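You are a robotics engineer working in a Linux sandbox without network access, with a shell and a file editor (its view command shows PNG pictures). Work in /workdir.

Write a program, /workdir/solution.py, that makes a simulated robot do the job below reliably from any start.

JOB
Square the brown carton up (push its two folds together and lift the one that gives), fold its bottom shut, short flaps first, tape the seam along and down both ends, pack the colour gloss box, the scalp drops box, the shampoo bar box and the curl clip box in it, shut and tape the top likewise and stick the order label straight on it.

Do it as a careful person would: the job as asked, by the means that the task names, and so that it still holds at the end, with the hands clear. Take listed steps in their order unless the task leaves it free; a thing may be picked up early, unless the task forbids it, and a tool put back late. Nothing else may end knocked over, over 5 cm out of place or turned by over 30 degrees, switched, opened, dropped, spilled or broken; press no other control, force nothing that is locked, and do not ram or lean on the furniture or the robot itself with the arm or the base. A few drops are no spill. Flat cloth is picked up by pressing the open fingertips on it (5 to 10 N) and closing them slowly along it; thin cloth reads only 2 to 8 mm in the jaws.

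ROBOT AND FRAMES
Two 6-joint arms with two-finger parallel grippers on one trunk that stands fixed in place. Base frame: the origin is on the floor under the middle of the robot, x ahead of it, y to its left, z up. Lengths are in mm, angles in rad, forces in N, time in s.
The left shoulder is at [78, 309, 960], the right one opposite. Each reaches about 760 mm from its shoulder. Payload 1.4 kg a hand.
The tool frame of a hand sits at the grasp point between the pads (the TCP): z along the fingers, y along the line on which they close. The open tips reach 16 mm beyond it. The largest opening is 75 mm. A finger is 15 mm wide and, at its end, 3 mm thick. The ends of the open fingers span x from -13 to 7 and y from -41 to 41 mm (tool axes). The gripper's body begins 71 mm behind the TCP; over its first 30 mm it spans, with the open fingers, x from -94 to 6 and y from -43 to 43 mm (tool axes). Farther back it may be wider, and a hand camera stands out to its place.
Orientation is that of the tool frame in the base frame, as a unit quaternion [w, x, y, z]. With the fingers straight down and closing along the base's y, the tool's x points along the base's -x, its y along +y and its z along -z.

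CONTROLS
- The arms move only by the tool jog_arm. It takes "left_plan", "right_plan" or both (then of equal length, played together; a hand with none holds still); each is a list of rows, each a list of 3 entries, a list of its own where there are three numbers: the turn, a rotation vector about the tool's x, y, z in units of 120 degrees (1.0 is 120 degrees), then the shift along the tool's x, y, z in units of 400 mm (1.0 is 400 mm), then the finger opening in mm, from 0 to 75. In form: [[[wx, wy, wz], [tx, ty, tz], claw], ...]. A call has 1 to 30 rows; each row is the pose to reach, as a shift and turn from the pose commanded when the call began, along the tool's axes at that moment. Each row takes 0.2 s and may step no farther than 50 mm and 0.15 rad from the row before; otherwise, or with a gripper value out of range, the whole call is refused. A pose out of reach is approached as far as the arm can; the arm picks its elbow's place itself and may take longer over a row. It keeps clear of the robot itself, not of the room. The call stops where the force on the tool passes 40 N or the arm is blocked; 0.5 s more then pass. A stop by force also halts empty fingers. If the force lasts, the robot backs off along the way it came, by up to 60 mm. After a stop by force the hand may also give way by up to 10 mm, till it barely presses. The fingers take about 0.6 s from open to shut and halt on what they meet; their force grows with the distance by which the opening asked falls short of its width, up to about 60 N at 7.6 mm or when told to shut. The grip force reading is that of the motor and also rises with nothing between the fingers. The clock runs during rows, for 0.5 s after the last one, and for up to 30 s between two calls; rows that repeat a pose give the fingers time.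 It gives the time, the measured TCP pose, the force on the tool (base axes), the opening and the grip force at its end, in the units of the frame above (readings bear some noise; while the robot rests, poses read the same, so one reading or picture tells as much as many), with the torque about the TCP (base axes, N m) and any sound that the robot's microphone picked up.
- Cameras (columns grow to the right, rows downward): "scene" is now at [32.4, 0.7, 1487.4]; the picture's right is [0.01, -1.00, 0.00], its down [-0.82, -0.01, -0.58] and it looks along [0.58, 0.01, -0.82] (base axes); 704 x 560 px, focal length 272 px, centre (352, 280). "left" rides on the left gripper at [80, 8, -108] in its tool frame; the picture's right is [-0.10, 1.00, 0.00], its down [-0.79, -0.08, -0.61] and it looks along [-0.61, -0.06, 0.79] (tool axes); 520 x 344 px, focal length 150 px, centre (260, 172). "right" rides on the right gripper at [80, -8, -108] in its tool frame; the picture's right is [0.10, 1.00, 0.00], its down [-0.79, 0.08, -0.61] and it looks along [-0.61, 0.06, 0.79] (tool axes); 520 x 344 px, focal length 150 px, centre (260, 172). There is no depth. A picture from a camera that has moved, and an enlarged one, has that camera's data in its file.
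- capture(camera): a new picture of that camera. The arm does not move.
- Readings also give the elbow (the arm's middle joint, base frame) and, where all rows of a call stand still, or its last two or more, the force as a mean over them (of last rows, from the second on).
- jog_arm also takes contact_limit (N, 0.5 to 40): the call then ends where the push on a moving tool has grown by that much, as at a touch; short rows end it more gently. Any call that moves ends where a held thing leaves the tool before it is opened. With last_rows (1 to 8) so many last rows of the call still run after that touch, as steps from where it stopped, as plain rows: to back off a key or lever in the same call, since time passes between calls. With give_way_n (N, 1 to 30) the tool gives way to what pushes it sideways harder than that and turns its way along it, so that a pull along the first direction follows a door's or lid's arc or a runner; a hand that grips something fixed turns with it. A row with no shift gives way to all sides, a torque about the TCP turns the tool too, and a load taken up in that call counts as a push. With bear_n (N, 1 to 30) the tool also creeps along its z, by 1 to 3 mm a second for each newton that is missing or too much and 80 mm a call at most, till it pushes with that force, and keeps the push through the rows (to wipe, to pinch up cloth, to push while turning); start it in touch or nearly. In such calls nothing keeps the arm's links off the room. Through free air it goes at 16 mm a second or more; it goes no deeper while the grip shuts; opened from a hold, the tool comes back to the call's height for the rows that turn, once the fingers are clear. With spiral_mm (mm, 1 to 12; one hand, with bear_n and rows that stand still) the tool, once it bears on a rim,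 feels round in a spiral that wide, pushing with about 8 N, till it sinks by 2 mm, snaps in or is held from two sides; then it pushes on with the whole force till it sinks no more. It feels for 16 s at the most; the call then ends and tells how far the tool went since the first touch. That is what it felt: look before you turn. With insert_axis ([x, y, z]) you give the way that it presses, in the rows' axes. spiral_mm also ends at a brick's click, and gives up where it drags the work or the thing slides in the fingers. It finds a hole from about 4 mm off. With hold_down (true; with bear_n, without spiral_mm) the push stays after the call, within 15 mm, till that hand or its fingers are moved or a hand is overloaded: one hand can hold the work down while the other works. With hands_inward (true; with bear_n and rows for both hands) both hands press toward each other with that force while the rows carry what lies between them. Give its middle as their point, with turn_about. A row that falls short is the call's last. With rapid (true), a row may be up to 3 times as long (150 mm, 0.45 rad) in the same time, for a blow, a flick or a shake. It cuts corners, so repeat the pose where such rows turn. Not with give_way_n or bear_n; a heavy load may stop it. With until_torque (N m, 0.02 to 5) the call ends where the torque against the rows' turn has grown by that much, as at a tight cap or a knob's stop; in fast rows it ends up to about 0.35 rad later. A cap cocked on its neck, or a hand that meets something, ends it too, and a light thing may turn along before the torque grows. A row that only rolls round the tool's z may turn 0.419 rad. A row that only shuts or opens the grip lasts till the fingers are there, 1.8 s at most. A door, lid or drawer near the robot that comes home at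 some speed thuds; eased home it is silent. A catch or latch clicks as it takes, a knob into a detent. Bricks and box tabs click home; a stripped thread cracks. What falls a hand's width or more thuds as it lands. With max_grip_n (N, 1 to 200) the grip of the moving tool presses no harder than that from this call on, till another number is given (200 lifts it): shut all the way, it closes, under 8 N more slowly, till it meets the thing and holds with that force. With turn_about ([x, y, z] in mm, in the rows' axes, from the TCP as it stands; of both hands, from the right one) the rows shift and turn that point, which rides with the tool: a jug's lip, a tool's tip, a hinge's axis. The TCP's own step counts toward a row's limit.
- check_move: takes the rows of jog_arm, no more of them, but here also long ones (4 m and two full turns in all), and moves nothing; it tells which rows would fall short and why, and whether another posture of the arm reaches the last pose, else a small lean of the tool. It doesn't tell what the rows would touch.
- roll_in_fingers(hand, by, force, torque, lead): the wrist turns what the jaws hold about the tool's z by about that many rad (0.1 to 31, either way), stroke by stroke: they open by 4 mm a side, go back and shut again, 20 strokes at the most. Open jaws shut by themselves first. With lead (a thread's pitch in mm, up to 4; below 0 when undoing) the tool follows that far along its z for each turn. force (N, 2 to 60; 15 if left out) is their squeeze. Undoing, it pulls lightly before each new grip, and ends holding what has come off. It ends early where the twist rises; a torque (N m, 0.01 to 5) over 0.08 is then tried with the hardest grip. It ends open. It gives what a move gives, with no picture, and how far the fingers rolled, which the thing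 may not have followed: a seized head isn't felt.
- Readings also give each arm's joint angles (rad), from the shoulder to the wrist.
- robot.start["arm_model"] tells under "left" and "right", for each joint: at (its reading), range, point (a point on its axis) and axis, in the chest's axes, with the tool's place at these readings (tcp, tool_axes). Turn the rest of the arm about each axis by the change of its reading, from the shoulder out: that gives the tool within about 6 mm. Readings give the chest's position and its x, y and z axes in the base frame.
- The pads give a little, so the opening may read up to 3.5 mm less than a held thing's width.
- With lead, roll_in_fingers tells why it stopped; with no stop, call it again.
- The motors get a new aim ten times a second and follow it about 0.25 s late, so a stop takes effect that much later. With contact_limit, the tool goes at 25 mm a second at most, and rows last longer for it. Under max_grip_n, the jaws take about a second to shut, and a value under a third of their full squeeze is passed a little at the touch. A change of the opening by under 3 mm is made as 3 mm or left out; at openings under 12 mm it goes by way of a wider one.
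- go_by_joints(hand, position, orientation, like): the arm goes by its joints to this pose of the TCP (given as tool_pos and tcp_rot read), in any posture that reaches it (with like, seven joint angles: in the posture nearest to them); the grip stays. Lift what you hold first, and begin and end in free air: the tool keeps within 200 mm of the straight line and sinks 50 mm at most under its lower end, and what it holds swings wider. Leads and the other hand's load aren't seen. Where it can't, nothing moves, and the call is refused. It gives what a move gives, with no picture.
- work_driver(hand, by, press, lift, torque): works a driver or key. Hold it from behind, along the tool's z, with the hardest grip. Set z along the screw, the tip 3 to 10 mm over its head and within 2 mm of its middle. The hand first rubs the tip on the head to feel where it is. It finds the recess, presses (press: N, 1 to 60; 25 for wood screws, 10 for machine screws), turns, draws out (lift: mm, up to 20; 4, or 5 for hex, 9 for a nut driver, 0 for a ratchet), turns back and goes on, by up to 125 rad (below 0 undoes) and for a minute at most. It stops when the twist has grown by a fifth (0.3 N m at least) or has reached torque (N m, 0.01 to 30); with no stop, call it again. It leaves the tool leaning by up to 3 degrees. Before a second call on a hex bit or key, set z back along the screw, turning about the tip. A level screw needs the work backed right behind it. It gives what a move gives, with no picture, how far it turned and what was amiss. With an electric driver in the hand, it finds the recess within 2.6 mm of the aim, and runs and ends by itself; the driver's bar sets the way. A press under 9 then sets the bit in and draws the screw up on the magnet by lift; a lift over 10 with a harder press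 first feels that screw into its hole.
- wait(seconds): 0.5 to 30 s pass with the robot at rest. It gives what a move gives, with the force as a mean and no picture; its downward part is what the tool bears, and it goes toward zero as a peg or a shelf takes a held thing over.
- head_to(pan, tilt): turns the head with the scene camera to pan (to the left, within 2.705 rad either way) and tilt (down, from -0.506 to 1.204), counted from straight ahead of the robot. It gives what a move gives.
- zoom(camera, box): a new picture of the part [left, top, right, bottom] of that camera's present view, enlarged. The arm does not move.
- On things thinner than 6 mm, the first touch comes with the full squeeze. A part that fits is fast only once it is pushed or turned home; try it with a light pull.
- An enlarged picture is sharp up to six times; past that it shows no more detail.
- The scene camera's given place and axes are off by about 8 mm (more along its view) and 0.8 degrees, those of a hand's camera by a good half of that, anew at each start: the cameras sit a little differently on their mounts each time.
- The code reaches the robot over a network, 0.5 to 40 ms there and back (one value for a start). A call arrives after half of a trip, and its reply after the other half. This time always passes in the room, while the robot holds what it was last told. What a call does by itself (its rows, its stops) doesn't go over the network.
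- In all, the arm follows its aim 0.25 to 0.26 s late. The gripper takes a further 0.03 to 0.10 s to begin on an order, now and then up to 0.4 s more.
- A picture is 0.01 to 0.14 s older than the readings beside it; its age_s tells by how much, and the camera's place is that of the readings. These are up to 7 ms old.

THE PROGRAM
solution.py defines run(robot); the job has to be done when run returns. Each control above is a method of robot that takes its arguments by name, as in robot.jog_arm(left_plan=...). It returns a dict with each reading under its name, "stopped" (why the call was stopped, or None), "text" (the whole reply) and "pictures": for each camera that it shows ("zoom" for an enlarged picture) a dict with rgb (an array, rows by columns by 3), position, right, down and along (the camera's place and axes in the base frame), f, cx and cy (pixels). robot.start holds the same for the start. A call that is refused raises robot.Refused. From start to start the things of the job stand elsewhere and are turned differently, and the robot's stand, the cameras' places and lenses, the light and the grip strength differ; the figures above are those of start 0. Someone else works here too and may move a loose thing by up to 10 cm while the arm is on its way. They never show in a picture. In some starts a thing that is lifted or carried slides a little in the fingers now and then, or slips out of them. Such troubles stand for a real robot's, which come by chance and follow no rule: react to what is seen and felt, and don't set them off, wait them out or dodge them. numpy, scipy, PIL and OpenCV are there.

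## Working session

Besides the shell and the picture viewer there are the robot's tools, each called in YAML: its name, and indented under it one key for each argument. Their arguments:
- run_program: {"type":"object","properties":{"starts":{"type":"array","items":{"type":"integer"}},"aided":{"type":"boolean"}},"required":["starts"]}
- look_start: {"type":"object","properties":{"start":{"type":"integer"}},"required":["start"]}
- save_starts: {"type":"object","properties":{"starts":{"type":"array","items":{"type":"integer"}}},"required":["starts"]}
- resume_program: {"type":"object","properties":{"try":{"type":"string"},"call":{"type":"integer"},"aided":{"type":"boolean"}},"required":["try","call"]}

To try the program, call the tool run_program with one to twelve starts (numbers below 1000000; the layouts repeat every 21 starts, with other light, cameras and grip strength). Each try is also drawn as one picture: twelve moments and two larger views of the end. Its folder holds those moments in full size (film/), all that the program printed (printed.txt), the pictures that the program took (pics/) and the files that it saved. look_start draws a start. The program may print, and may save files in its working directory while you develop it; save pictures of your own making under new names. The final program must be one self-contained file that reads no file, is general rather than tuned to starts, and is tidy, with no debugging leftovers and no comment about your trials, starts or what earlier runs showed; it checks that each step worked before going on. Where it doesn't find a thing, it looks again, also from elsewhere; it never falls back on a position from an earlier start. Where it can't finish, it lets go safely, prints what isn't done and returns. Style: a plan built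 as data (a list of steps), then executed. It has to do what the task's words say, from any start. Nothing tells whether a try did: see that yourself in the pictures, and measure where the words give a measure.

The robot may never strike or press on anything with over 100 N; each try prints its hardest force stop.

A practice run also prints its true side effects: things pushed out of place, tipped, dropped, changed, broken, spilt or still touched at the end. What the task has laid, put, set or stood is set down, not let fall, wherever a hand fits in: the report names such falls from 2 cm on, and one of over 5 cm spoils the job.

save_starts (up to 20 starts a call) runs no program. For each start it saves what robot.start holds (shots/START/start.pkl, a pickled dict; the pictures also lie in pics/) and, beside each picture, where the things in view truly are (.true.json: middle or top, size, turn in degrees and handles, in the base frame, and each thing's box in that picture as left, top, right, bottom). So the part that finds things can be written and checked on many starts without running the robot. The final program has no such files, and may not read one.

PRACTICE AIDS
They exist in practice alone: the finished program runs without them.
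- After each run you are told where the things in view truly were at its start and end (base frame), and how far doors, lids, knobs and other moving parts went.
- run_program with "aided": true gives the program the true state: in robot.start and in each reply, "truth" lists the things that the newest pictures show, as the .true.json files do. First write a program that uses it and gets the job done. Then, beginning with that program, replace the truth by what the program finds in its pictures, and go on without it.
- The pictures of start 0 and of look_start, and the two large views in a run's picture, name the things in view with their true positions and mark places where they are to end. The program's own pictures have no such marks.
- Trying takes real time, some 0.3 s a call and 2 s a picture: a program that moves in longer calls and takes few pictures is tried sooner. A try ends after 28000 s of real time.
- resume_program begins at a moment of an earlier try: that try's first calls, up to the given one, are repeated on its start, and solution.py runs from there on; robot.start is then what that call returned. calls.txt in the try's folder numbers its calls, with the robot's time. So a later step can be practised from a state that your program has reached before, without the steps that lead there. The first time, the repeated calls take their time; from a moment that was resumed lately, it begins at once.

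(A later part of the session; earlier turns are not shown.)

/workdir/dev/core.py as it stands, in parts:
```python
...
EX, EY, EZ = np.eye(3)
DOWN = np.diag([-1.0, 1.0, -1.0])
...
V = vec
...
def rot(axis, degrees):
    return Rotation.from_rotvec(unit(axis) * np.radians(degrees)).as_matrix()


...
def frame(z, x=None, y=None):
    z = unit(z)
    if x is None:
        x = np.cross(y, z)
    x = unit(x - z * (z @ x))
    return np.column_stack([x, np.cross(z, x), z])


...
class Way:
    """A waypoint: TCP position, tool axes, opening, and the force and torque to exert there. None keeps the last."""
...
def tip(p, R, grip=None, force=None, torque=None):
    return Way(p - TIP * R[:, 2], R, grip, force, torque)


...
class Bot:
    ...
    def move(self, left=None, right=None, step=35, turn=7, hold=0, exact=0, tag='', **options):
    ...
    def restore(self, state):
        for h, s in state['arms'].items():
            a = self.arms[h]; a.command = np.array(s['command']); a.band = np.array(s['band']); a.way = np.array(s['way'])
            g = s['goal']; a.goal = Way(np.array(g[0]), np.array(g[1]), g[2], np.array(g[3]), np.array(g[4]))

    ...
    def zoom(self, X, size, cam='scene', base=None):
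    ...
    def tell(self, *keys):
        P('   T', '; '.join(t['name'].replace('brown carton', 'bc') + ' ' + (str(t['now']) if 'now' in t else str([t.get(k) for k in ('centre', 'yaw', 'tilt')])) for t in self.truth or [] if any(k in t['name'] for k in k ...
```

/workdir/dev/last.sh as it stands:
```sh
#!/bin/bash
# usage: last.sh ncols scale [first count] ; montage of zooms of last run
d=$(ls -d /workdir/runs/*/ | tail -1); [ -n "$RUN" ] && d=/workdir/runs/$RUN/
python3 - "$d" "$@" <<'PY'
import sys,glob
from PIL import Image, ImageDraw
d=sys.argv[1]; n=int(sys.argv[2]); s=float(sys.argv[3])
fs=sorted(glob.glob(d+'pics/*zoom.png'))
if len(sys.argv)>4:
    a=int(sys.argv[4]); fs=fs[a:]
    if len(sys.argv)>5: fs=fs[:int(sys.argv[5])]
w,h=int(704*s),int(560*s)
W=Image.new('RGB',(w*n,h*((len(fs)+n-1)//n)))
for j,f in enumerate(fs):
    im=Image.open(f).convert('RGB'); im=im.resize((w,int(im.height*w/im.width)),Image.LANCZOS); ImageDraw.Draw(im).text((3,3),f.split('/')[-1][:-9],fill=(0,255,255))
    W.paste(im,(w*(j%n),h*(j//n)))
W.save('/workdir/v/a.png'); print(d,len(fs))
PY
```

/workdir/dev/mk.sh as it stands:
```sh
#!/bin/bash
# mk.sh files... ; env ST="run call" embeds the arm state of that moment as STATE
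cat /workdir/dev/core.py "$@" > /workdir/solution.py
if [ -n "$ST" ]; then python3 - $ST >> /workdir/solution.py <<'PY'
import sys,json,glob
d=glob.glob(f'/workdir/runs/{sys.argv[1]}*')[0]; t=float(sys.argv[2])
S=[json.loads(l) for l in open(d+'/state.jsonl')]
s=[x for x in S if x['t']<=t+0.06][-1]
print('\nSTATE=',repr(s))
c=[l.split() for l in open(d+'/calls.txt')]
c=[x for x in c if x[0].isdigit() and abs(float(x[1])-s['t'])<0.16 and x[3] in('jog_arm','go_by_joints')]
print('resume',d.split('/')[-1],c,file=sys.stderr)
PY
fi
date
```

run_program:
  starts: [12]
  aided: true

```text
start 12: the program ran to its end; ended at 42 s after 39 calls; force stops 0; side effects: none; picture: runs/013_start12/film.png
truly, at the start (base frame, mm): brown carton middle [440.0, -145.0, 742.0], turned -90.0 degrees; colour gloss box middle [359.0, 245.0, 758.0], turned 14.0 degrees; brown carton inside top [398.0, -145.0, 818.0], turned -90.0 degrees; scalp drops box middle [491.0, 96.0, 758.0], turned 84.0 degrees; shampoo bar box middle [310.0, 81.0, 755.0], turned -53.0 degrees; curl clip box middle [533.0, 201.0, 752.0], turned -28.0 degrees; order label middle [590.0, 80.0, 815.0], turned -90.0 degrees; brown carton left bottom flap middle [358.0, -110.0, 748.0], turned to 0.0 degrees (shut 90.0, open 0.0); brown carton front bottom flap middle [354.0, -145.0, 742.0], turned to 0.0 degrees (shut 90.0, open 0.0); brown carton left wall middle [440.0, -110.0, 748.0], turned to 2.0 degrees (shut 90.0, open 0.0); brown carton back bottom flap middle [354.0, -295.0, 751.0], turned to 0.0 degrees (shut 90.0, open 0.0); brown carton left top flap middle [522.0, -110.0, 748.0], turned to 0.0 degrees (shut 90.0, open 0.0); brown carton front top flap middle [526.0, -145.0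, 742.0], turned to 0.0 degrees (shut 90.0, open 0.0); brown carton back wall middle [440.0, -295.0, 751.0], turned to 178.0 degrees (shut 90.0, open 0.0); brown carton back top flap middle [526.0, -295.0, 751.0], turned to 0.0 degrees (shut 90.0, open 0.0); label feeder middle [616.0, 80.0, 777.0], turned -90.0 degrees
truly, at the end (base frame, mm): brown carton middle [441.0, -143.0, 742.0], turned -89.0 degrees; colour gloss box middle [359.0, 245.0, 758.0], turned 14.0 degrees; brown carton inside top [399.0, -143.0, 819.0], turned -89.0 degrees; scalp drops box middle [491.0, 96.0, 758.0], turned 84.0 degrees; shampoo bar box middle [310.0, 81.0, 755.0], turned -53.0 degrees; curl clip box middle [533.0, 201.0, 752.0], turned -28.0 degrees; order label middle [590.0, 80.0, 815.0], turned -90.0 degrees; brown carton front bottom flap middle [355.0, -144.0, 742.0], turned to -0.0 degrees (shut 90.0, open 0.0); brown carton right wall middle [444.0, -328.0, 744.0], turned to 2.0 degrees (shut 90.0, open 0.0); brown carton left bottom flap middle [358.0, -109.0, 748.0], turned to 0.0 degrees (shut 90.0, open 0.0); red tape gun middle [464.0, -536.0, 769.0], turned 10.0 degrees; brown carton right bottom flap middle [361.0, -329.0, 744.0], turned to -0.0 degrees (shut 90.0, open 0.0); brown carton back wall middle [443.0, -293.0, 751.0], turned to 178.0 degrees (shut 90.0, open 0.0); brown carton back bottom flap middle [357.0, -294.0, 751.0], turned to 0.0 degrees (shut 90.0, open 0.0); brown carton back top flap middle [529.0, -292.0, 751.0], turned to 0.0 degrees (shut 90.0, open 0.0); brown carton left wall middle [441.0, -108.0, 748.0], turned to 2.0 degrees (shut 90.0, open 0.0)
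truly, parts that move: brown carton left bottom flap turns from 90 (shut) to 0 (open) degrees: 0 at the start, 0 to 0 on the way, 0 at the end; brown carton front bottom flap turns from 90 (shut) to 0 (open) degrees: 0 at the start, 0 to 0 on the way, -0 at the end; brown carton left wall turns from 90 (shut) to 0 (open) degrees: 2 at the start, 2 to 9.1 on the way, 2 at the end; brown carton back bottom flap turns from 90 (shut) to 0 (open) degrees: 0 at the start, 0 to 0 on the way, 0 at the end; brown carton left top flap turns from 90 (shut) to 0 (open) degrees: 0 at the start, 0 to 0 on the way, 0 at the end; brown carton front top flap turns from 90 (shut) to 0 (open) degrees: 0 at the start, 0 to 0 on the way, 0 at the end; brown carton back wall turns from 90 (shut) to 0 (open) degrees: 178 at the start, 170.9 to 178 on the way, 178 at the end; brown carton back top flap turns from 90 (shut) to 0 (open) degrees: 0 at the start, 0 to 0 on the way, 0 at the end
```

```bash
cd /workdir; dev/last.sh 4 0.55; d=$(ls -d runs/*/ | tail -1); cat $d/out.txt
```

```text
/workdir/runs/013_start12/ 7
table t=11.2 l p=[ 298.8 -137.2  748.2] e=[-2.2  6.6 -5.7] re=[ 1.4  0.4 -0.1] F=[-1.4  0.1  6.9] w=0.0
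table t=11.2 r p=[ 442.9 -433.4  756.1] e=[ 2.9 -1.6  1.6] re=[-0.  -1.2  0.1] F=[-2.7  3.5  5.4] w=0.0
z0 -5.662819497926762
up(2) t=14.9 l p=[ 301.5 -143.6  754.2] e=[ 0.5  0.2 -1. ] re=[ 0.1  0.  -0.1] F=[  3.9 -10.4  -3.8] w=0.0
up(1) t=17.2 l p=[ 312.  -143.6  756. ] e=[1.  0.2 0.8] re=[-0.1  0.   0.3] F=[-4.5  9.8  3.1] w=0.0
up(3) t=21.8 l p=[ 318.2 -143.2  755.7] e=[1.2 0.6 0.5] re=[-0.2 -0.2  0.1] F=[ 0.1 -0.7 -5.3] w=0.0
up(2) t=25.3 l p=[ 322.  -143.8  754.3] e=[ 1.  -0.  -0.9] re=[0.  0.1 0.2] F=[-5.   8.8  3.1] w=0.0
up(1) t=27.6 l p=[ 323.3 -144.4  755.1] e=[-0.7 -0.6 -0.1] re=[ 0.  -0.1 -0.3] F=[-6.1  8.9  2.8] w=0.0
press t=29.6 l p=[ 322.9 -141.1  748.3] e=[-2.1  2.7 -2.9] re=[ 0.8  0.5 -0. ] F=[-6.5  8.6 14.8] w=0.0
touch t=32.0 r p=[ 442.5 -413.8  756.3] e=[  2.5 -10.    1.8] re=[-0.5 -1.4 -0.7] F=[  9.  -11.3   1.2] w=0.0
z8 t=33.6 r p=[ 442.3 -412.6  758. ] e=[  2.3 -10.8  -4.5] re=[-0.8 -1.3 -0.5] F=[  9.4 -12.5  -4.2] w=0.0
   T bc front bottom flap -0.0; bc back wall 177.8; bc left wall 2.2
z16 t=35.2 r p=[ 445.9 -410.5  766.2] e=[ 5.9 -8.7 -4.3] re=[-0.9 -1.7 -0.4] F=[ 5.2 -8.7 -5. ] w=0.0
   T bc front bottom flap -0.0; bc back wall 174.7; bc left wall 5.3
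z26 t=37.1 r p=[ 446.5 -409.3  776.2] e=[ 6.5 -7.5 -4.3] re=[-0.9 -1.9 -0.3] F=[ 2.7 -7.2 -4.6] w=0.0
   T bc front bottom flap -0.0; bc back wall 170.9; bc left wall 9.1
   T bc [[441.0, -143.0, 742.0], -89.0, 0]; bc front bottom flap -0.0; bc left bottom flap 0.0; bc back wall 178.0; bc back bottom flap 0.0; bc back top flap 0.0; bc left wall 2.0; bc left top flap 0.0; bc front top flap 0.0
```

View /workdir/v/a.png

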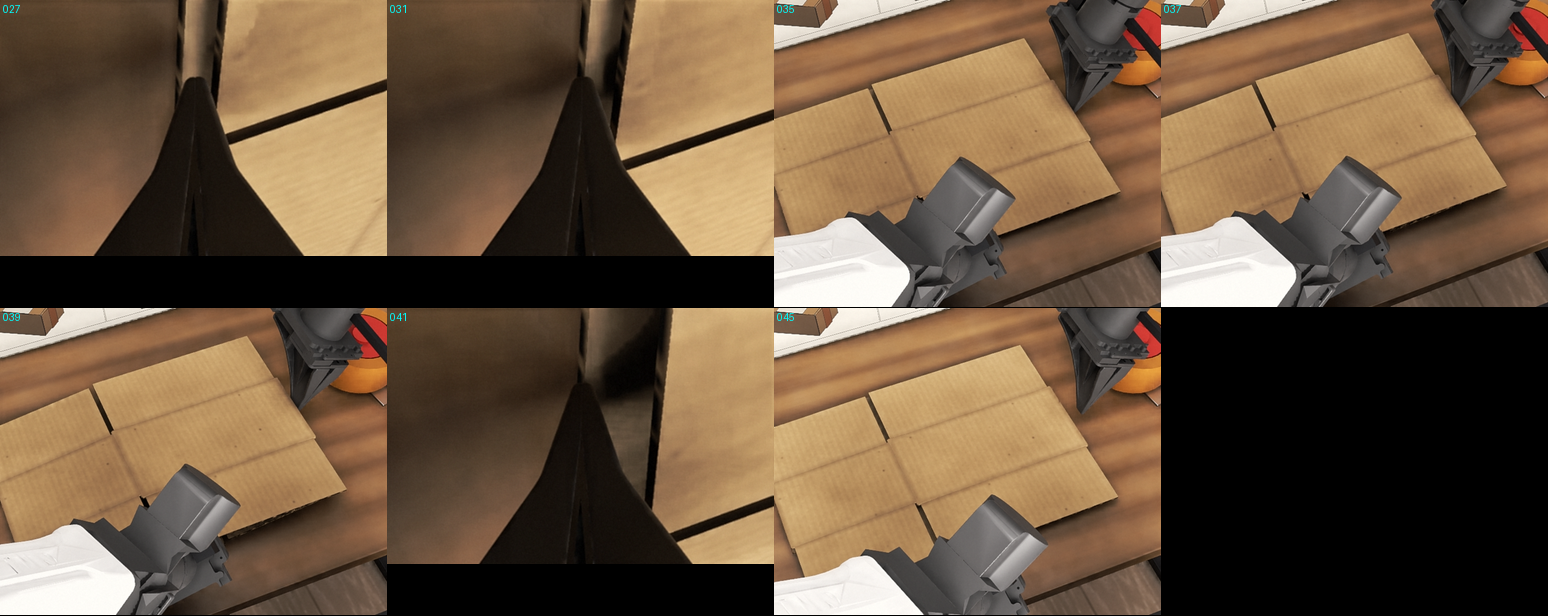

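```bash
cd /workdir
cat > dev/e8.py <<'EOF'
def run(robot):
    b=Bot(robot); b.restore(STATE)
    B=V(440,-253,743); E=V(316,-150,740)
    def arc(ph,r=146): 
        a=np.radians(ph); return B+V(0,-r*np.cos(a),r*np.sin(a))
    RR=rot(EX,25)@DOWN
    b.move(right=tip(arc(18),RR,force=V(0,3,1)),step=4,hold=1,tag='18')
    RL=frame(V(1.1,-0.6,-1),y=V(1,0,1))
    b.move(left=tip(E+V(16,0,-1),RL,force=V(3,0,-8)),turn=3,hold=2,tag='tilt')
    b.move(left=tip(E+V(40,0,-1),RL,force=V(3,0,-3)),step=5,hold=2,tag='deeper')
    b.move(left=Way(force=V(0,0,-10)))
    b.zoom(B+V(-30,0,60),480); b.tell('wall','front bottom')
    for ph in (35,55,75,90,105):
        b.move(right=tip(arc(ph,142),rot(EX,25+min(ph-18,50)*0.6)@DOWN,force=V(0,1,0)),step=8,hold=2,tag=str(ph))
        b.zoom(B+V(-30,0,60),480); b.tell('wall','front bottom')
    b.move(right=tip(arc(60,175),b.right.goal.R,force=V(0,0,0)),step=8,hold=2)
    b.move(right=Way(b.right.goal.p+V(0,-50,0)),step=8,hold=2)
    b.zoom(B+V(-30,0,60),480); b.tell('wall','front bottom')
    robot.wait(seconds=10)
    b.zoom(B+V(-30,0,60),480); b.tell('wall','front bottom')
EOF
ST="013 37.1" dev/mk.sh dev/e8.py
```

```text
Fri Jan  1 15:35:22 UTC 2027resume 013_start12 [['33', '37.1', 's', 'jog_arm']]
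```

```bash
cd /workdir && ls runs && cat dev/core.py && cat dev/e7.py dev/e8.py dev/mk.sh dev/last.sh
```

```text
002_start1
003_start11
004_start11
005_start11
006_start11
007_start12
008_start12
009_start12
010_start12
011_start12
012_start12
013_start12
import json
import numpy as np
import cv2
from scipy.spatial.transform import Rotation

np.set_printoptions(precision=1, suppress=True, linewidth=200)
EX, EY, EZ = np.eye(3)
DOWN = np.diag([-1.0, 1.0, -1.0])
SIDE = {"left": 1, "right": -1}
LOW = np.array([-2.583, -1.536, 0.30, -1.536, 0.035, -2.059])
HIGH = np.array([3.019, 2.059, 3.054, 1.536, 3.107, 2.059])
STIFFNESS = np.array([80.0, 80.0, 80.0, 10.0, 10.0, 10.0])
FRICTION = np.radians([0.42, 1.3, 1.3, 1.4, 1.0, 0.7])
UPPER_ARM, FOREARM, FOREARM_RISE = 264.0, np.hypot(245, 60), np.arctan2(60, 245)
TIP = 16.0


def P(*a):
    with open('out.txt', 'a') as f: print(*a, file=f)


def vec(*a):
    return np.array(a, float)
V = vec


def unit(v):
    v = np.asarray(v, float)
    return v / np.linalg.norm(v)


def rot(axis, degrees):
    return Rotation.from_rotvec(unit(axis) * np.radians(degrees)).as_matrix()


def rotvec(R):
    return Rotation.from_matrix(R).as_rotvec()


def frame(z, x=None, y=None):
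    z = unit(z)
    if x is None:
        x = np.cross(y, z)
    x = unit(x - z * (z @ x))
    return np.column_stack([x, np.cross(z, x), z])


def inverse(hand, p, R):
    """Joint angles for a tool pose; beyond reach the elbow angle comes out under its limit."""
    s = SIDE[hand]
    z = R[:, 2]
    w = p - 166.3 * z - 44 * R[:, 0] - vec(60, 300 * s, 960)
    yaw = np.arctan2(w[1], w[0])
    out, across = vec(np.cos(yaw), np.sin(yaw), 0), vec(-np.sin(yaw), np.cos(yaw), 0)
    pitch = np.arctan2(-z[2], z @ out)
    r, h = np.hypot(w[0], w[1]) - 20 - 74 * np.cos(pitch), w[2] + 74 * np.sin(pitch)
    span = np.hypot(r, h)
    shoulder = np.arctan2(r, h) - np.arccos(np.clip((UPPER_ARM**2 + span**2 - FOREARM**2) / (2 * UPPER_ARM * span), -1, 1))
    fore = FOREARM_RISE - np.arctan2(h - UPPER_ARM * np.cos(shoulder), r - UPPER_ARM * np.sin(shoulder))
    elbow = fore - shoulder + np.pi / 2 - max(0.0, span - UPPER_ARM - FOREARM) / 100
    x0 = -np.sin(pitch) * out - np.cos(pitch) * EZ
    roll = np.arctan2(R[:, 0] @ np.cross(z, x0), R[:, 0] @ x0)
    return vec(-s * yaw, shoulder, elbow, pitch - fore, np.pi / 2 + s * np.arcsin(np.clip(z @ across, -1, 1)), -s * roll)


def turn_x(a):
    c, s = np.cos(a), np.sin(a)
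    return np.array([[1, 0, 0], [0, c, -s], [0, s, c]])


def turn_y(a):
    c, s = np.cos(a), np.sin(a)
    return np.array([[c, 0, s], [0, 1, 0], [-s, 0, c]])


def turn_z(a):
    c, s = np.cos(a), np.sin(a)
    return np.array([[c, -s, 0], [s, c, 0], [0, 0, 1]])


def chain(hand, q):
    """Tool position and axes, and a point on and the direction of each joint's axis."""
    s = SIDE[hand]
    R0 = turn_z(-s * q[0])
    R1 = R0 @ turn_y(q[1])
    R2 = R1 @ turn_y(q[2] - np.pi / 2)
    R3 = R2 @ turn_y(q[3])
    R4 = R3 @ turn_z(s * (q[4] - np.pi / 2))
    R5 = R4 @ turn_x(-s * q[5])
    base = vec(60, 300 * s, 960)
    shoulder = base + 20 * R0[:, 0]
    elbow = shoulder + UPPER_ARM * R1[:, 2]
    wrist = elbow + R2 @ vec(245, 0, 60)
    hub = wrist + 74 * R3[:, 0]
    tcp = hub + R5 @ vec(166.3, 0, -44)
    axes = np.array([-s * EZ, R0[:, 1], R0[:, 1], R0[:, 1], s * R3[:, 2], -s * R4[:, 0]])
    return tcp, np.column_stack([-R5[:, 2], R5[:, 1], R5[:, 0]]), np.array([base, shoulder, elbow, wrist, hub, hub]), axes


def jacobian(hand, q):
    tcp, _, points, axes = chain(hand, q)
    return np.vstack([np.cross(axes, tcp - points).T / 1000, axes.T])


def margin(hand, p, R):
    q = inverse(hand, p, R)
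    return min((q - LOW).min(), (HIGH - q).min())


def project(pic, X):
    d = np.asarray(X, float) - pic["position"]
    z = d @ pic["along"]
    return np.stack([pic["cx"] + pic["f"] * (d @ pic["right"]) / z, pic["cy"] + pic["f"] * (d @ pic["down"]) / z], -1)


class Way:
    """A waypoint: TCP position, tool axes, opening, and the force and torque to exert there. None keeps the last."""

    def __init__(self, p=None, R=None, grip=None, force=None, torque=None):
        self.p, self.R, self.grip, self.force, self.torque = p, R, grip, force, torque

    def after(self, last):
        return Way(*(getattr(last, k) if getattr(self, k) is None else getattr(self, k) for k in ("p", "R", "grip", "force", "torque")))

    def toward(self, other, f):
        R = self.R @ Rotation.from_rotvec(rotvec(self.R.T @ other.R) * f).as_matrix()
        return Way(self.p + f * (other.p - self.p), R, other.grip, self.force + f * (other.force - self.force), self.torque + f * (other.torque - self.torque))


def tip(p, R, grip=None, force=None, torque=None):
    return Way(p - TIP * R[:, 2], R, grip, force, torque)


class Arm:
    def __init__(self, hand, reading):
        self.hand = hand
        self.read(reading)
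        self.command = self.q.copy()
        self.band = np.array([-FRICTION, FRICTION])
        self.way = np.zeros(6, int)
        self.goal = Way(self.p, self.R, 75.0 if self.width > 70 else 0.0, np.zeros(3), np.zeros(3))

    def read(self, reading):
        w, x, y, z = reading[self.hand + "_tcp_rot"]
        self.p, self.R = vec(*reading[self.hand + "_tool_pos"]), Rotation.from_quat([x, y, z, w]).as_matrix()
        self.q = np.delete(reading[self.hand + "_joint angles"], 2)
        self.width = reading[self.hand + "_width"]

    def load(self, way, q):
        return jacobian(self.hand, q).T @ np.r_[way.force, way.torque] / STIFFNESS

    def commands(self, ways):
        """Joint commands that lead the ways by what friction and the wanted force take."""
        at, out = self.q.copy(), []
        for way in ways:
            q = inverse(self.hand, way.p, way.R)
            moves = np.abs(q - at) > 0.0015
            self.way = np.where(moves, np.sign(q - at), self.way).astype(int)
            at = np.where(moves, q, at)
            lead = np.where(self.way > 0, self.band[1], np.where(self.way < 0, self.band[0], 0))
            out.append(np.clip(at + lead + self.load(way, q), LOW + 0.015, HIGH - 0.015))
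        return out

    def learn(self, before):
        """After a move through free air: take the lag of each joint that slid as its friction."""
        lag = self.command - self.q - self.load(self.goal, self.q)
        for j in range(6):
            short = (inverse(self.hand, self.goal.p, self.goal.R)[j] - self.q[j]) * self.way[j] > 0
            if self.way[j] and (short or abs(self.q[j] - before[j]) > 0.003):
                self.band[int(self.way[j] > 0), j] = self.way[j] * np.clip(self.way[j] * lag[j], 0, 2.2 * FRICTION[j])

    def wrench(self):
        return np.linalg.solve(jacobian(self.hand, self.q).T, STIFFNESS * (self.command - self.q))


class Bot:
    def __init__(self, robot):
        self.robot = robot
        self.last = robot.start if "left_tool_pos" in robot.start else robot.wait(seconds=0.5)
        self.arms = {h: Arm(h, self.last) for h in SIDE}
        self.left, self.right = self.arms["left"], self.arms["right"]
        self.scene = None

    def take(self, reply):
        self.last = reply
        for arm in self.arms.values():
            arm.read(reply)

    def swing(self, hand, p, R):
        arm = self.arms[hand]
        x, y, z, w = Rotation.from_matrix(R).as_quat()
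        arm.command = inverse(hand, p, R)
        self.take(self.robot.go_by_joints(hand=hand, position=[float(v) for v in p], orientation=[float(w), float(x), float(y), float(z)], like=np.insert(arm.command, 2, 0).tolist()))
        arm.goal = Way(p, R, force=np.zeros(3), torque=np.zeros(3)).after(arm.goal)
        arm.way[:] = 0

    def play(self, rows, **options):
        """Send joint commands with openings, cut up to suit the limits of a row and of a call."""
        hands = list(rows)
        poses = {h: [chain(h, self.arms[h].command)[:2] + (None, self.arms[h].command)] for h in hands}
        for i in range(len(rows[hands[0]])):
            parts = 1
            for h in hands:
                p, R = chain(h, rows[h][i][0])[:2]
                parts = max(parts, int(np.linalg.norm(p - poses[h][-1][0]) / 46) + 1, int(np.linalg.norm(rotvec(poses[h][-1][1].T @ R)) / 0.14) + 1)
            for h in hands:
                start, (end, grip) = poses[h][-1][3], rows[h][i]
                for k in range(1, parts + 1):
                    q = start + (end - start) * k / parts
                    poses[h].append(chain(h, q)[:2] + (grip, q))
        done, total = 0, len(poses[hands[0]]) - 1
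        while done < total:
            n = 1
            while n < 30 and done + n < total and all(np.trace(poses[h][done][1].T @ poses[h][done + n + 1][1]) > -0.5 for h in hands):
                n += 1
            plans = {}
            for h in hands:
                p0, R0 = poses[h][done][:2]
                plans[h + "_plan"] = [[(rotvec(R0.T @ R) / np.radians(120)).tolist(), (R0.T @ (p - p0) / 400).tolist(), float(g)] for p, R, g, _ in poses[h][done + 1:done + n + 1]]
            self.take(self.robot.jog_arm(**plans, **options))
            done += n
            for h in hands:
                self.arms[h].command = self.arms[h].q.copy() if self.last["stopped"] else poses[h][done][3]
            if self.last["stopped"]:
                P('STOP', self.last["text"][:300])
                return False
        return True

    def move(self, left=None, right=None, step=35, turn=7, hold=0, exact=0, tag='', **options):
        paths = {}
        for h, ways in (("left", left), ("right", right)):
            if ways is not None:
                paths[h] = [self.arms[h].goal]
                for way in ways if isinstance(ways, list) else [ways]:
                    paths[h].append(way.after(paths[h][-1]))
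        legs = max(map(len, paths.values()))
        fine = {h: [] for h in paths}
        for path in paths.values():
            path += path[-1:] * (legs - len(path))
        for i in range(1, legs):
            n = int(np.ceil(max(max(np.linalg.norm(w[i].p - w[i - 1].p) / step, np.degrees(np.linalg.norm(rotvec(w[i - 1].R.T @ w[i].R))) / turn,
                                    np.linalg.norm(w[i].force - w[i - 1].force) / 3, 1) for w in paths.values()) - 1e-6))
            for h, w in paths.items():
                fine[h] += [w[i - 1].toward(w[i], k / n) for k in range(1, n + 1)]
        for h in fine:
            m = min(margin(h, w.p, w.R) for w in fine[h])
            if m < 0.03: P('!! reach', tag, h, round(m, 2))
        for attempt in range(exact + 1):
            rows, before = {}, {}
            for h, ways in fine.items():
                arm = self.arms[h]
                before[h] = arm.q.copy()
                ways = ways + ways[-1:] * (max(hold, 2) if exact else hold)
                rows[h] = list(zip(arm.commands(ways), (w.grip for w in ways)))
                arm.goal = ways[-1]
            ok = self.play(rows, **options)
            if not ok or not exact:
                break
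            for h in fine:
                self.arms[h].learn(before[h])
            if all(np.linalg.norm(self.arms[h].p - self.arms[h].goal.p) < 1.5 and np.linalg.norm(rotvec(self.arms[h].R.T @ self.arms[h].goal.R)) < 0.012 for h in fine):
                break
            fine = {h: ways[-1:] for h, ways in fine.items()}
        if tag: self.say(tag + (f'({attempt})' if exact else ''), list(fine))
        self.dump()
        return ok

    # ---- development aids
    def dump(self):
        self.calls = getattr(self, 'calls', 0)
        with open('state.jsonl', 'a') as f:
            f.write(json.dumps(dict(t=self.last['t'], arms={h: dict(command=a.command.tolist(), band=a.band.tolist(), way=a.way.tolist(), q=a.q.tolist(), goal=[np.asarray(getattr(a.goal, k)).tolist() for k in ("p", "R", "grip", "force", "torque")]) for h, a in self.arms.items()})) + '\n')

    def restore(self, state):
        for h, s in state['arms'].items():
            a = self.arms[h]; a.command = np.array(s['command']); a.band = np.array(s['band']); a.way = np.array(s['way'])
            g = s['goal']; a.goal = Way(np.array(g[0]), np.array(g[1]), g[2], np.array(g[3]), np.array(g[4]))

    def say(self, tag, hands=SIDE):
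        for h in hands:
            a = self.arms[h]
            P(f"{tag} t={self.last['t']} {h[0]} p={a.p} e={a.p - a.goal.p} re={np.degrees(rotvec(a.R @ a.goal.R.T))} F={np.array(self.last[h + '_force'])} w={a.width}")

    def head(self, pan, tilt):
        self.take(self.robot.head_to(pan=pan, tilt=tilt)); self.scene = None

    def cap(self, cam='scene'):
        r = self.robot.capture(camera=cam); self.truth = r.get('truth'); p = r['pictures'][cam]
        if cam == 'scene': self.scene = p
        else: self.hand = p
        return p

    def zoom(self, X, size, cam='scene', base=None):
        if base is None:
            base = (self.scene if self.scene is not None else self.cap()) if cam == 'scene' else self.cap(cam)
        u, v = project(base, X); H, W = base['rgb'].shape[:2]
        w = min(W, size * base['f'] / ((np.array(X) - base['position']) @ base['along'])); h = w * H / W
        u = np.clip(u, w / 2, W - w / 2); v = np.clip(v, h / 2, H - h / 2)
        r = self.robot.zoom(camera=cam, box=[int(u - w / 2), int(v - h / 2), int(u + w / 2), int(v + h / 2)])
        self.truth = r.get('truth')
        return r['pictures']['zoom']

    def thing(self, name):
        for t in self.truth or []:
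            if t['name'] == name: return t

    def tell(self, *keys):
        P('   T', '; '.join(t['name'].replace('brown carton', 'bc') + ' ' + (str(t['now']) if 'now' in t else str([t.get(k) for k in ('centre', 'yaw', 'tilt')])) for t in self.truth or [] if any(k in t['name'] for k in keys) and 'inside' not in t['name']))
def run(robot):
    b=Bot(robot)
    b.head(-0.35,1.0)
    b.swing('left',V(330,150,950),DOWN); b.swing('right',V(330,-300,950),DOWN)
    A=V(440,-35,740); B=V(440,-255,740); C=V(440,-405,740)
    E=V(316,-150,740)
    RL=frame(V(0.36,-0.45,-1),y=EX); RR=rot(EX,25)@DOWN
    b.move(left=tip(E+V(-20,0,80),RL,0),right=tip(C+V(0,-20,80),RR,0))
    b.move(left=tip(E+V(-10,0,10),RL),right=tip(C+V(0,-20,10),RR),exact=1)
    b.move(left=tip(E+V(-10,0,0),RL,force=V(0,0,-2)),right=tip(C+V(0,-20,0),RR,force=V(0,0,-2)),hold=2,tag='table')
    z0=b.left.p[2]+16*RL[2,2]-740; P('z0',z0)
    for x in (-10,0,6,10,13):
        b.move(left=tip(E+V(x,0,z0+7),RL,force=V(0,0,0)),exact=3,tag='up')
    b.zoom(b.left.p,70,'left')
    b.move(left=tip(E+V(14,0,z0+3),RL,force=V(1,0,-12)),hold=2,tag='press')
    b.zoom(b.left.p,70,'left')
    b.move(right=tip(C+V(0,8,0),RR,force=V(0,2,-1)),step=4,hold=2,tag='touch')
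    for z in (8,16,26):
        b.move(right=tip(C+V(0,10,z),RR,force=V(0,4,1)),step=3,hold=2,tag=f'z{z}')
        b.zoom(B+V(-30,0,40),450); b.tell('wall','front bottom')
    b.zoom(b.left.p,70,'left')
    b.move(right=tip(C+V(0,-15,20),RR,force=V(0,0,0)),step=5,hold=2)
    b.move(left=tip(E+V(-30,0,20),RL,force=V(0,0,0)),step=5,hold=2)
    b.zoom(B+V(-30,0,40),450); b.tell('carton')
def run(robot):
    b=Bot(robot); b.restore(STATE)
    B=V(440,-253,743); E=V(316,-150,740)
    def arc(ph,r=146): 
        a=np.radians(ph); return B+V(0,-r*np.cos(a),r*np.sin(a))
    RR=rot(EX,25)@DOWN
    b.move(right=tip(arc(18),RR,force=V(0,3,1)),step=4,hold=1,tag='18')
    RL=frame(V(1.1,-0.6,-1),y=V(1,0,1))
    b.move(left=tip(E+V(16,0,-1),RL,force=V(3,0,-8)),turn=3,hold=2,tag='tilt')
    b.move(left=tip(E+V(40,0,-1),RL,force=V(3,0,-3)),step=5,hold=2,tag='deeper')
    b.move(left=Way(force=V(0,0,-10)))
    b.zoom(B+V(-30,0,60),480); b.tell('wall','front bottom')
    for ph in (35,55,75,90,105):
        b.move(right=tip(arc(ph,142),rot(EX,25+min(ph-18,50)*0.6)@DOWN,force=V(0,1,0)),step=8,hold=2,tag=str(ph))
        b.zoom(B+V(-30,0,60),480); b.tell('wall','front bottom')
    b.move(right=tip(arc(60,175),b.right.goal.R,force=V(0,0,0)),step=8,hold=2)
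    b.move(right=Way(b.right.goal.p+V(0,-50,0)),step=8,hold=2)
    b.zoom(B+V(-30,0,60),480); b.tell('wall','front bottom')
    robot.wait(seconds=10)
    b.zoom(B+V(-30,0,60),480); b.tell('wall','front bottom')
#!/bin/bash
# mk.sh files... ; env ST="run call" embeds the arm state of that moment as STATE
cat /workdir/dev/core.py "$@" > /workdir/solution.py
if [ -n "$ST" ]; then python3 - $ST >> /workdir/solution.py <<'PY'
import sys,json,glob
d=glob.glob(f'/workdir/runs/{sys.argv[1]}*')[0]; t=float(sys.argv[2])
S=[json.loads(l) for l in open(d+'/state.jsonl')]
s=[x for x in S if x['t']<=t+0.06][-1]
print('\nSTATE=',repr(s))
c=[l.split() for l in open(d+'/calls.txt')]
c=[x for x in c if x[0].isdigit() and abs(float(x[1])-s['t'])<0.16 and x[3] in('jog_arm','go_by_joints')]
print('resume',d.split('/')[-1],c,file=sys.stderr)
PY
fi
date
#!/bin/bash
# usage: last.sh ncols scale [first count] ; montage of zooms of last run
d=$(ls -d /workdir/runs/*/ | tail -1); [ -n "$RUN" ] && d=/workdir/runs/$RUN/
python3 - "$d" "$@" <<'PY'
import sys,glob
from PIL import Image, ImageDraw
d=sys.argv[1]; n=int(sys.argv[2]); s=float(sys.argv[3])
fs=sorted(glob.glob(d+'pics/*zoom.png'))
if len(sys.argv)>4:
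    a=int(sys.argv[4]); fs=fs[a:]
    if len(sys.argv)>5: fs=fs[:int(sys.argv[5])]
w,h=int(704*s),int(560*s)
W=Image.new('RGB',(w*n,h*((len(fs)+n-1)//n)))
for j,f in enumerate(fs):
    im=Image.open(f).convert('RGB'); im=im.resize((w,int(im.height*w/im.width)),Image.LANCZOS); ImageDraw.Draw(im).text((3,3),f.split('/')[-1][:-9],fill=(0,255,255))
    W.paste(im,(w*(j%n),h*(j//n)))
W.save('/workdir/v/a.png'); print(d,len(fs))
PY
```

resume_program:
  try: "013_start12"
  call: 33
  aided: true

```text
start 12: the program ran to its end; ended at 73 s after 21 calls; force stops 0; side effects: none; picture: runs/014_start12/film.png
truly, at the start (base frame, mm): brown carton middle [440.0, -145.0, 742.0], turned -90.0 degrees; colour gloss box middle [359.0, 245.0, 758.0], turned 14.0 degrees; brown carton inside top [398.0, -145.0, 818.0], turned -90.0 degrees; scalp drops box middle [491.0, 96.0, 758.0], turned 84.0 degrees; shampoo bar box middle [310.0, 81.0, 755.0], turned -53.0 degrees; curl clip box middle [533.0, 201.0, 752.0], turned -28.0 degrees; order label middle [590.0, 80.0, 815.0], turned -90.0 degrees; brown carton left bottom flap middle [358.0, -110.0, 748.0], turned to 0.0 degrees (shut 90.0, open 0.0); brown carton front bottom flap middle [354.0, -145.0, 742.0], turned to 0.0 degrees (shut 90.0, open 0.0); brown carton left wall middle [440.0, -110.0, 748.0], turned to 2.0 degrees (shut 90.0, open 0.0); brown carton back bottom flap middle [354.0, -295.0, 751.0], turned to 0.0 degrees (shut 90.0, open 0.0); brown carton left top flap middle [522.0, -110.0, 748.0], turned to 0.0 degrees (shut 90.0, open 0.0); brown carton front top flap middle [526.0, -145.0, 742.0], turned to 0.0 degrees (shut 90.0, open 0.0); brown carton back wall middle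 [440.0, -295.0, 751.0], turned to 178.0 degrees (shut 90.0, open 0.0); brown carton back top flap middle [526.0, -295.0, 751.0], turned to 0.0 degrees (shut 90.0, open 0.0); label feeder middle [616.0, 80.0, 777.0], turned -90.0 degrees
truly, at the end (base frame, mm): brown carton middle [462.0, -127.0, 742.0], turned -95.0 degrees; colour gloss box middle [359.0, 245.0, 758.0], turned 14.0 degrees; brown carton inside top [420.0, -123.0, 818.0], turned -95.0 degrees; scalp drops box middle [491.0, 96.0, 758.0], turned 84.0 degrees; shampoo bar box middle [310.0, 81.0, 755.0], turned -53.0 degrees; curl clip box middle [533.0, 201.0, 752.0], turned -28.0 degrees; order label middle [590.0, 80.0, 815.0], turned -90.0 degrees; brown carton front bottom flap middle [376.0, -119.0, 742.0], turned to 0.6 degrees (shut 90.0, open 0.0); brown carton left bottom flap middle [382.0, -85.0, 749.0], turned to -0.4 degrees (shut 90.0, open 0.0); red tape gun middle [464.0, -536.0, 769.0], turned 10.0 degrees; brown carton back bottom flap middle [363.0, -269.0, 751.0], turned to 0.1 degrees (shut 90.0, open 0.0); brown carton right top flap middle [528.0, -318.0, 745.0], turned to 0.3 degrees (shut 90.0, open 0.0); brown carton left wall middle [465.0, -92.0, 748.0], turned to 2.0 degrees (shut 90.0, open 0.0); brown carton back wall middle [449.0, -276.0, 751.0], turned to 178.0 degrees (shut 90.0, open 0.0); brown carton right wall middle [446.0, -311.0, 744.0], turned to 2.0 degrees (shut 90.0, open 0.0); brown carton back top flap middle [535.0, -283.0, 751.0], turned to 0.1 degrees (shut 90.0, open 0.0)
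truly, parts that move: brown carton left bottom flap turns from 90 (shut) to 0 (open) degrees: 0 at the start, -0.4 to 0 on the way, -0.4 at the end; brown carton front bottom flap turns from 90 (shut) to 0 (open) degrees: 0 at the start, 0 to 0.6 on the way, 0.6 at the end; brown carton left wall turns from 90 (shut) to 0 (open) degrees: 2 at the start, 2 to 14.8 on the way, 2 at the end; brown carton back bottom flap turns from 90 (shut) to 0 (open) degrees: 0 at the start, 0 to 0.1 on the way, 0.1 at the end; brown carton left top flap turns from 90 (shut) to 0 (open) degrees: 0 at the start, 0 to 0.1 on the way, 0.1 at the end; brown carton front top flap turns from 90 (shut) to 0 (open) degrees: 0 at the start, 0 to 0.3 on the way, 0.3 at the end; brown carton back wall turns from 90 (shut) to 0 (open) degrees: 178 at the start, 165.2 to 178 on the way, 178 at the end; brown carton back top flap turns from 90 (shut) to 0 (open) degrees: 0 at the start, 0 to 0.1 on the way, 0.1 at the end
```

```bash
cd /workdir && dev/last.sh 4 0.55 && cat runs/014_start12/out.txt
```

```text
/workdir/runs/014_start12/ 8
18 t=39.0 r p=[ 445.4 -406.7  794.8] e=[ 5.4 -8.1 -7.8] re=[-0.8 -1.4 -0.1] F=[ 0.  -5.6 -5.7] w=0.0
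tilt t=41.6 l p=[ 321.4 -139.4  742.6] e=[ 0.4  4.6 -6.4] re=[0.1 7.3 1.5] F=[-1.5 -0.7 10.4] w=0.0
deeper t=43.5 l p=[ 338.3 -144.4  741.7] e=[-6.7 -0.4 -7.3] re=[-0.   7.6  0.6] F=[-6.3  4.7  5.5] w=0.0
   T bc front bottom flap 0.6; bc back wall 178.0; bc left wall 2.0
35 t=46.9 r p=[ 436.2 -372.6  838. ] e=[-3.8  5.9  0.5] re=[1.1 1.1 0.1] F=[-9.9  5.2  0.1] w=0.0
   T bc front bottom flap 0.6; bc back wall 178.0; bc left wall 2.0
55 t=49.1 r p=[ 437.5 -343.6  873.7] e=[-2.5  2.6  3.5] re=[ 0.4  0.5 -0.4] F=[-12.7   5.7  -0.9] w=0.0
   T bc front bottom flap 0.6; bc back wall 178.0; bc left wall 2.0
75 t=51.3 r p=[ 436.7 -299.8  885.6] e=[-3.3  3.1 -3.7] re=[ 1.1  1.8 -0.3] F=[ 9.3 -4.5 -2.2] w=0.0
   T bc front bottom flap 0.6; bc back wall 178.0; bc left wall 2.0
90 t=53.3 r p=[ 438.1 -263.9  889.2] e=[-1.9  2.2 -5. ] re=[ 0.7  0.9 -0.3] F=[11.9 -5.7 -1.6] w=0.0
   T bc front bottom flap 0.6; bc back wall 178.0; bc left wall 2.0
105 t=55.4 r p=[ 438.  -227.8  884.1] e=[-2.   1.6 -5.2] re=[ 0.4  1.  -0.2] F=[10.9 -5.9 -1.8] w=0.0
   T bc front bottom flap 0.6; bc back wall 178.0; bc left wall 2.0
!! reach  right -0.22
!! reach  right -0.6
   T bc front bottom flap 0.6; bc left wall 2.0; bc back wall 178.0
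   T bc front bottom flap 0.6; bc left wall 2.0; bc back wall 178.0
```

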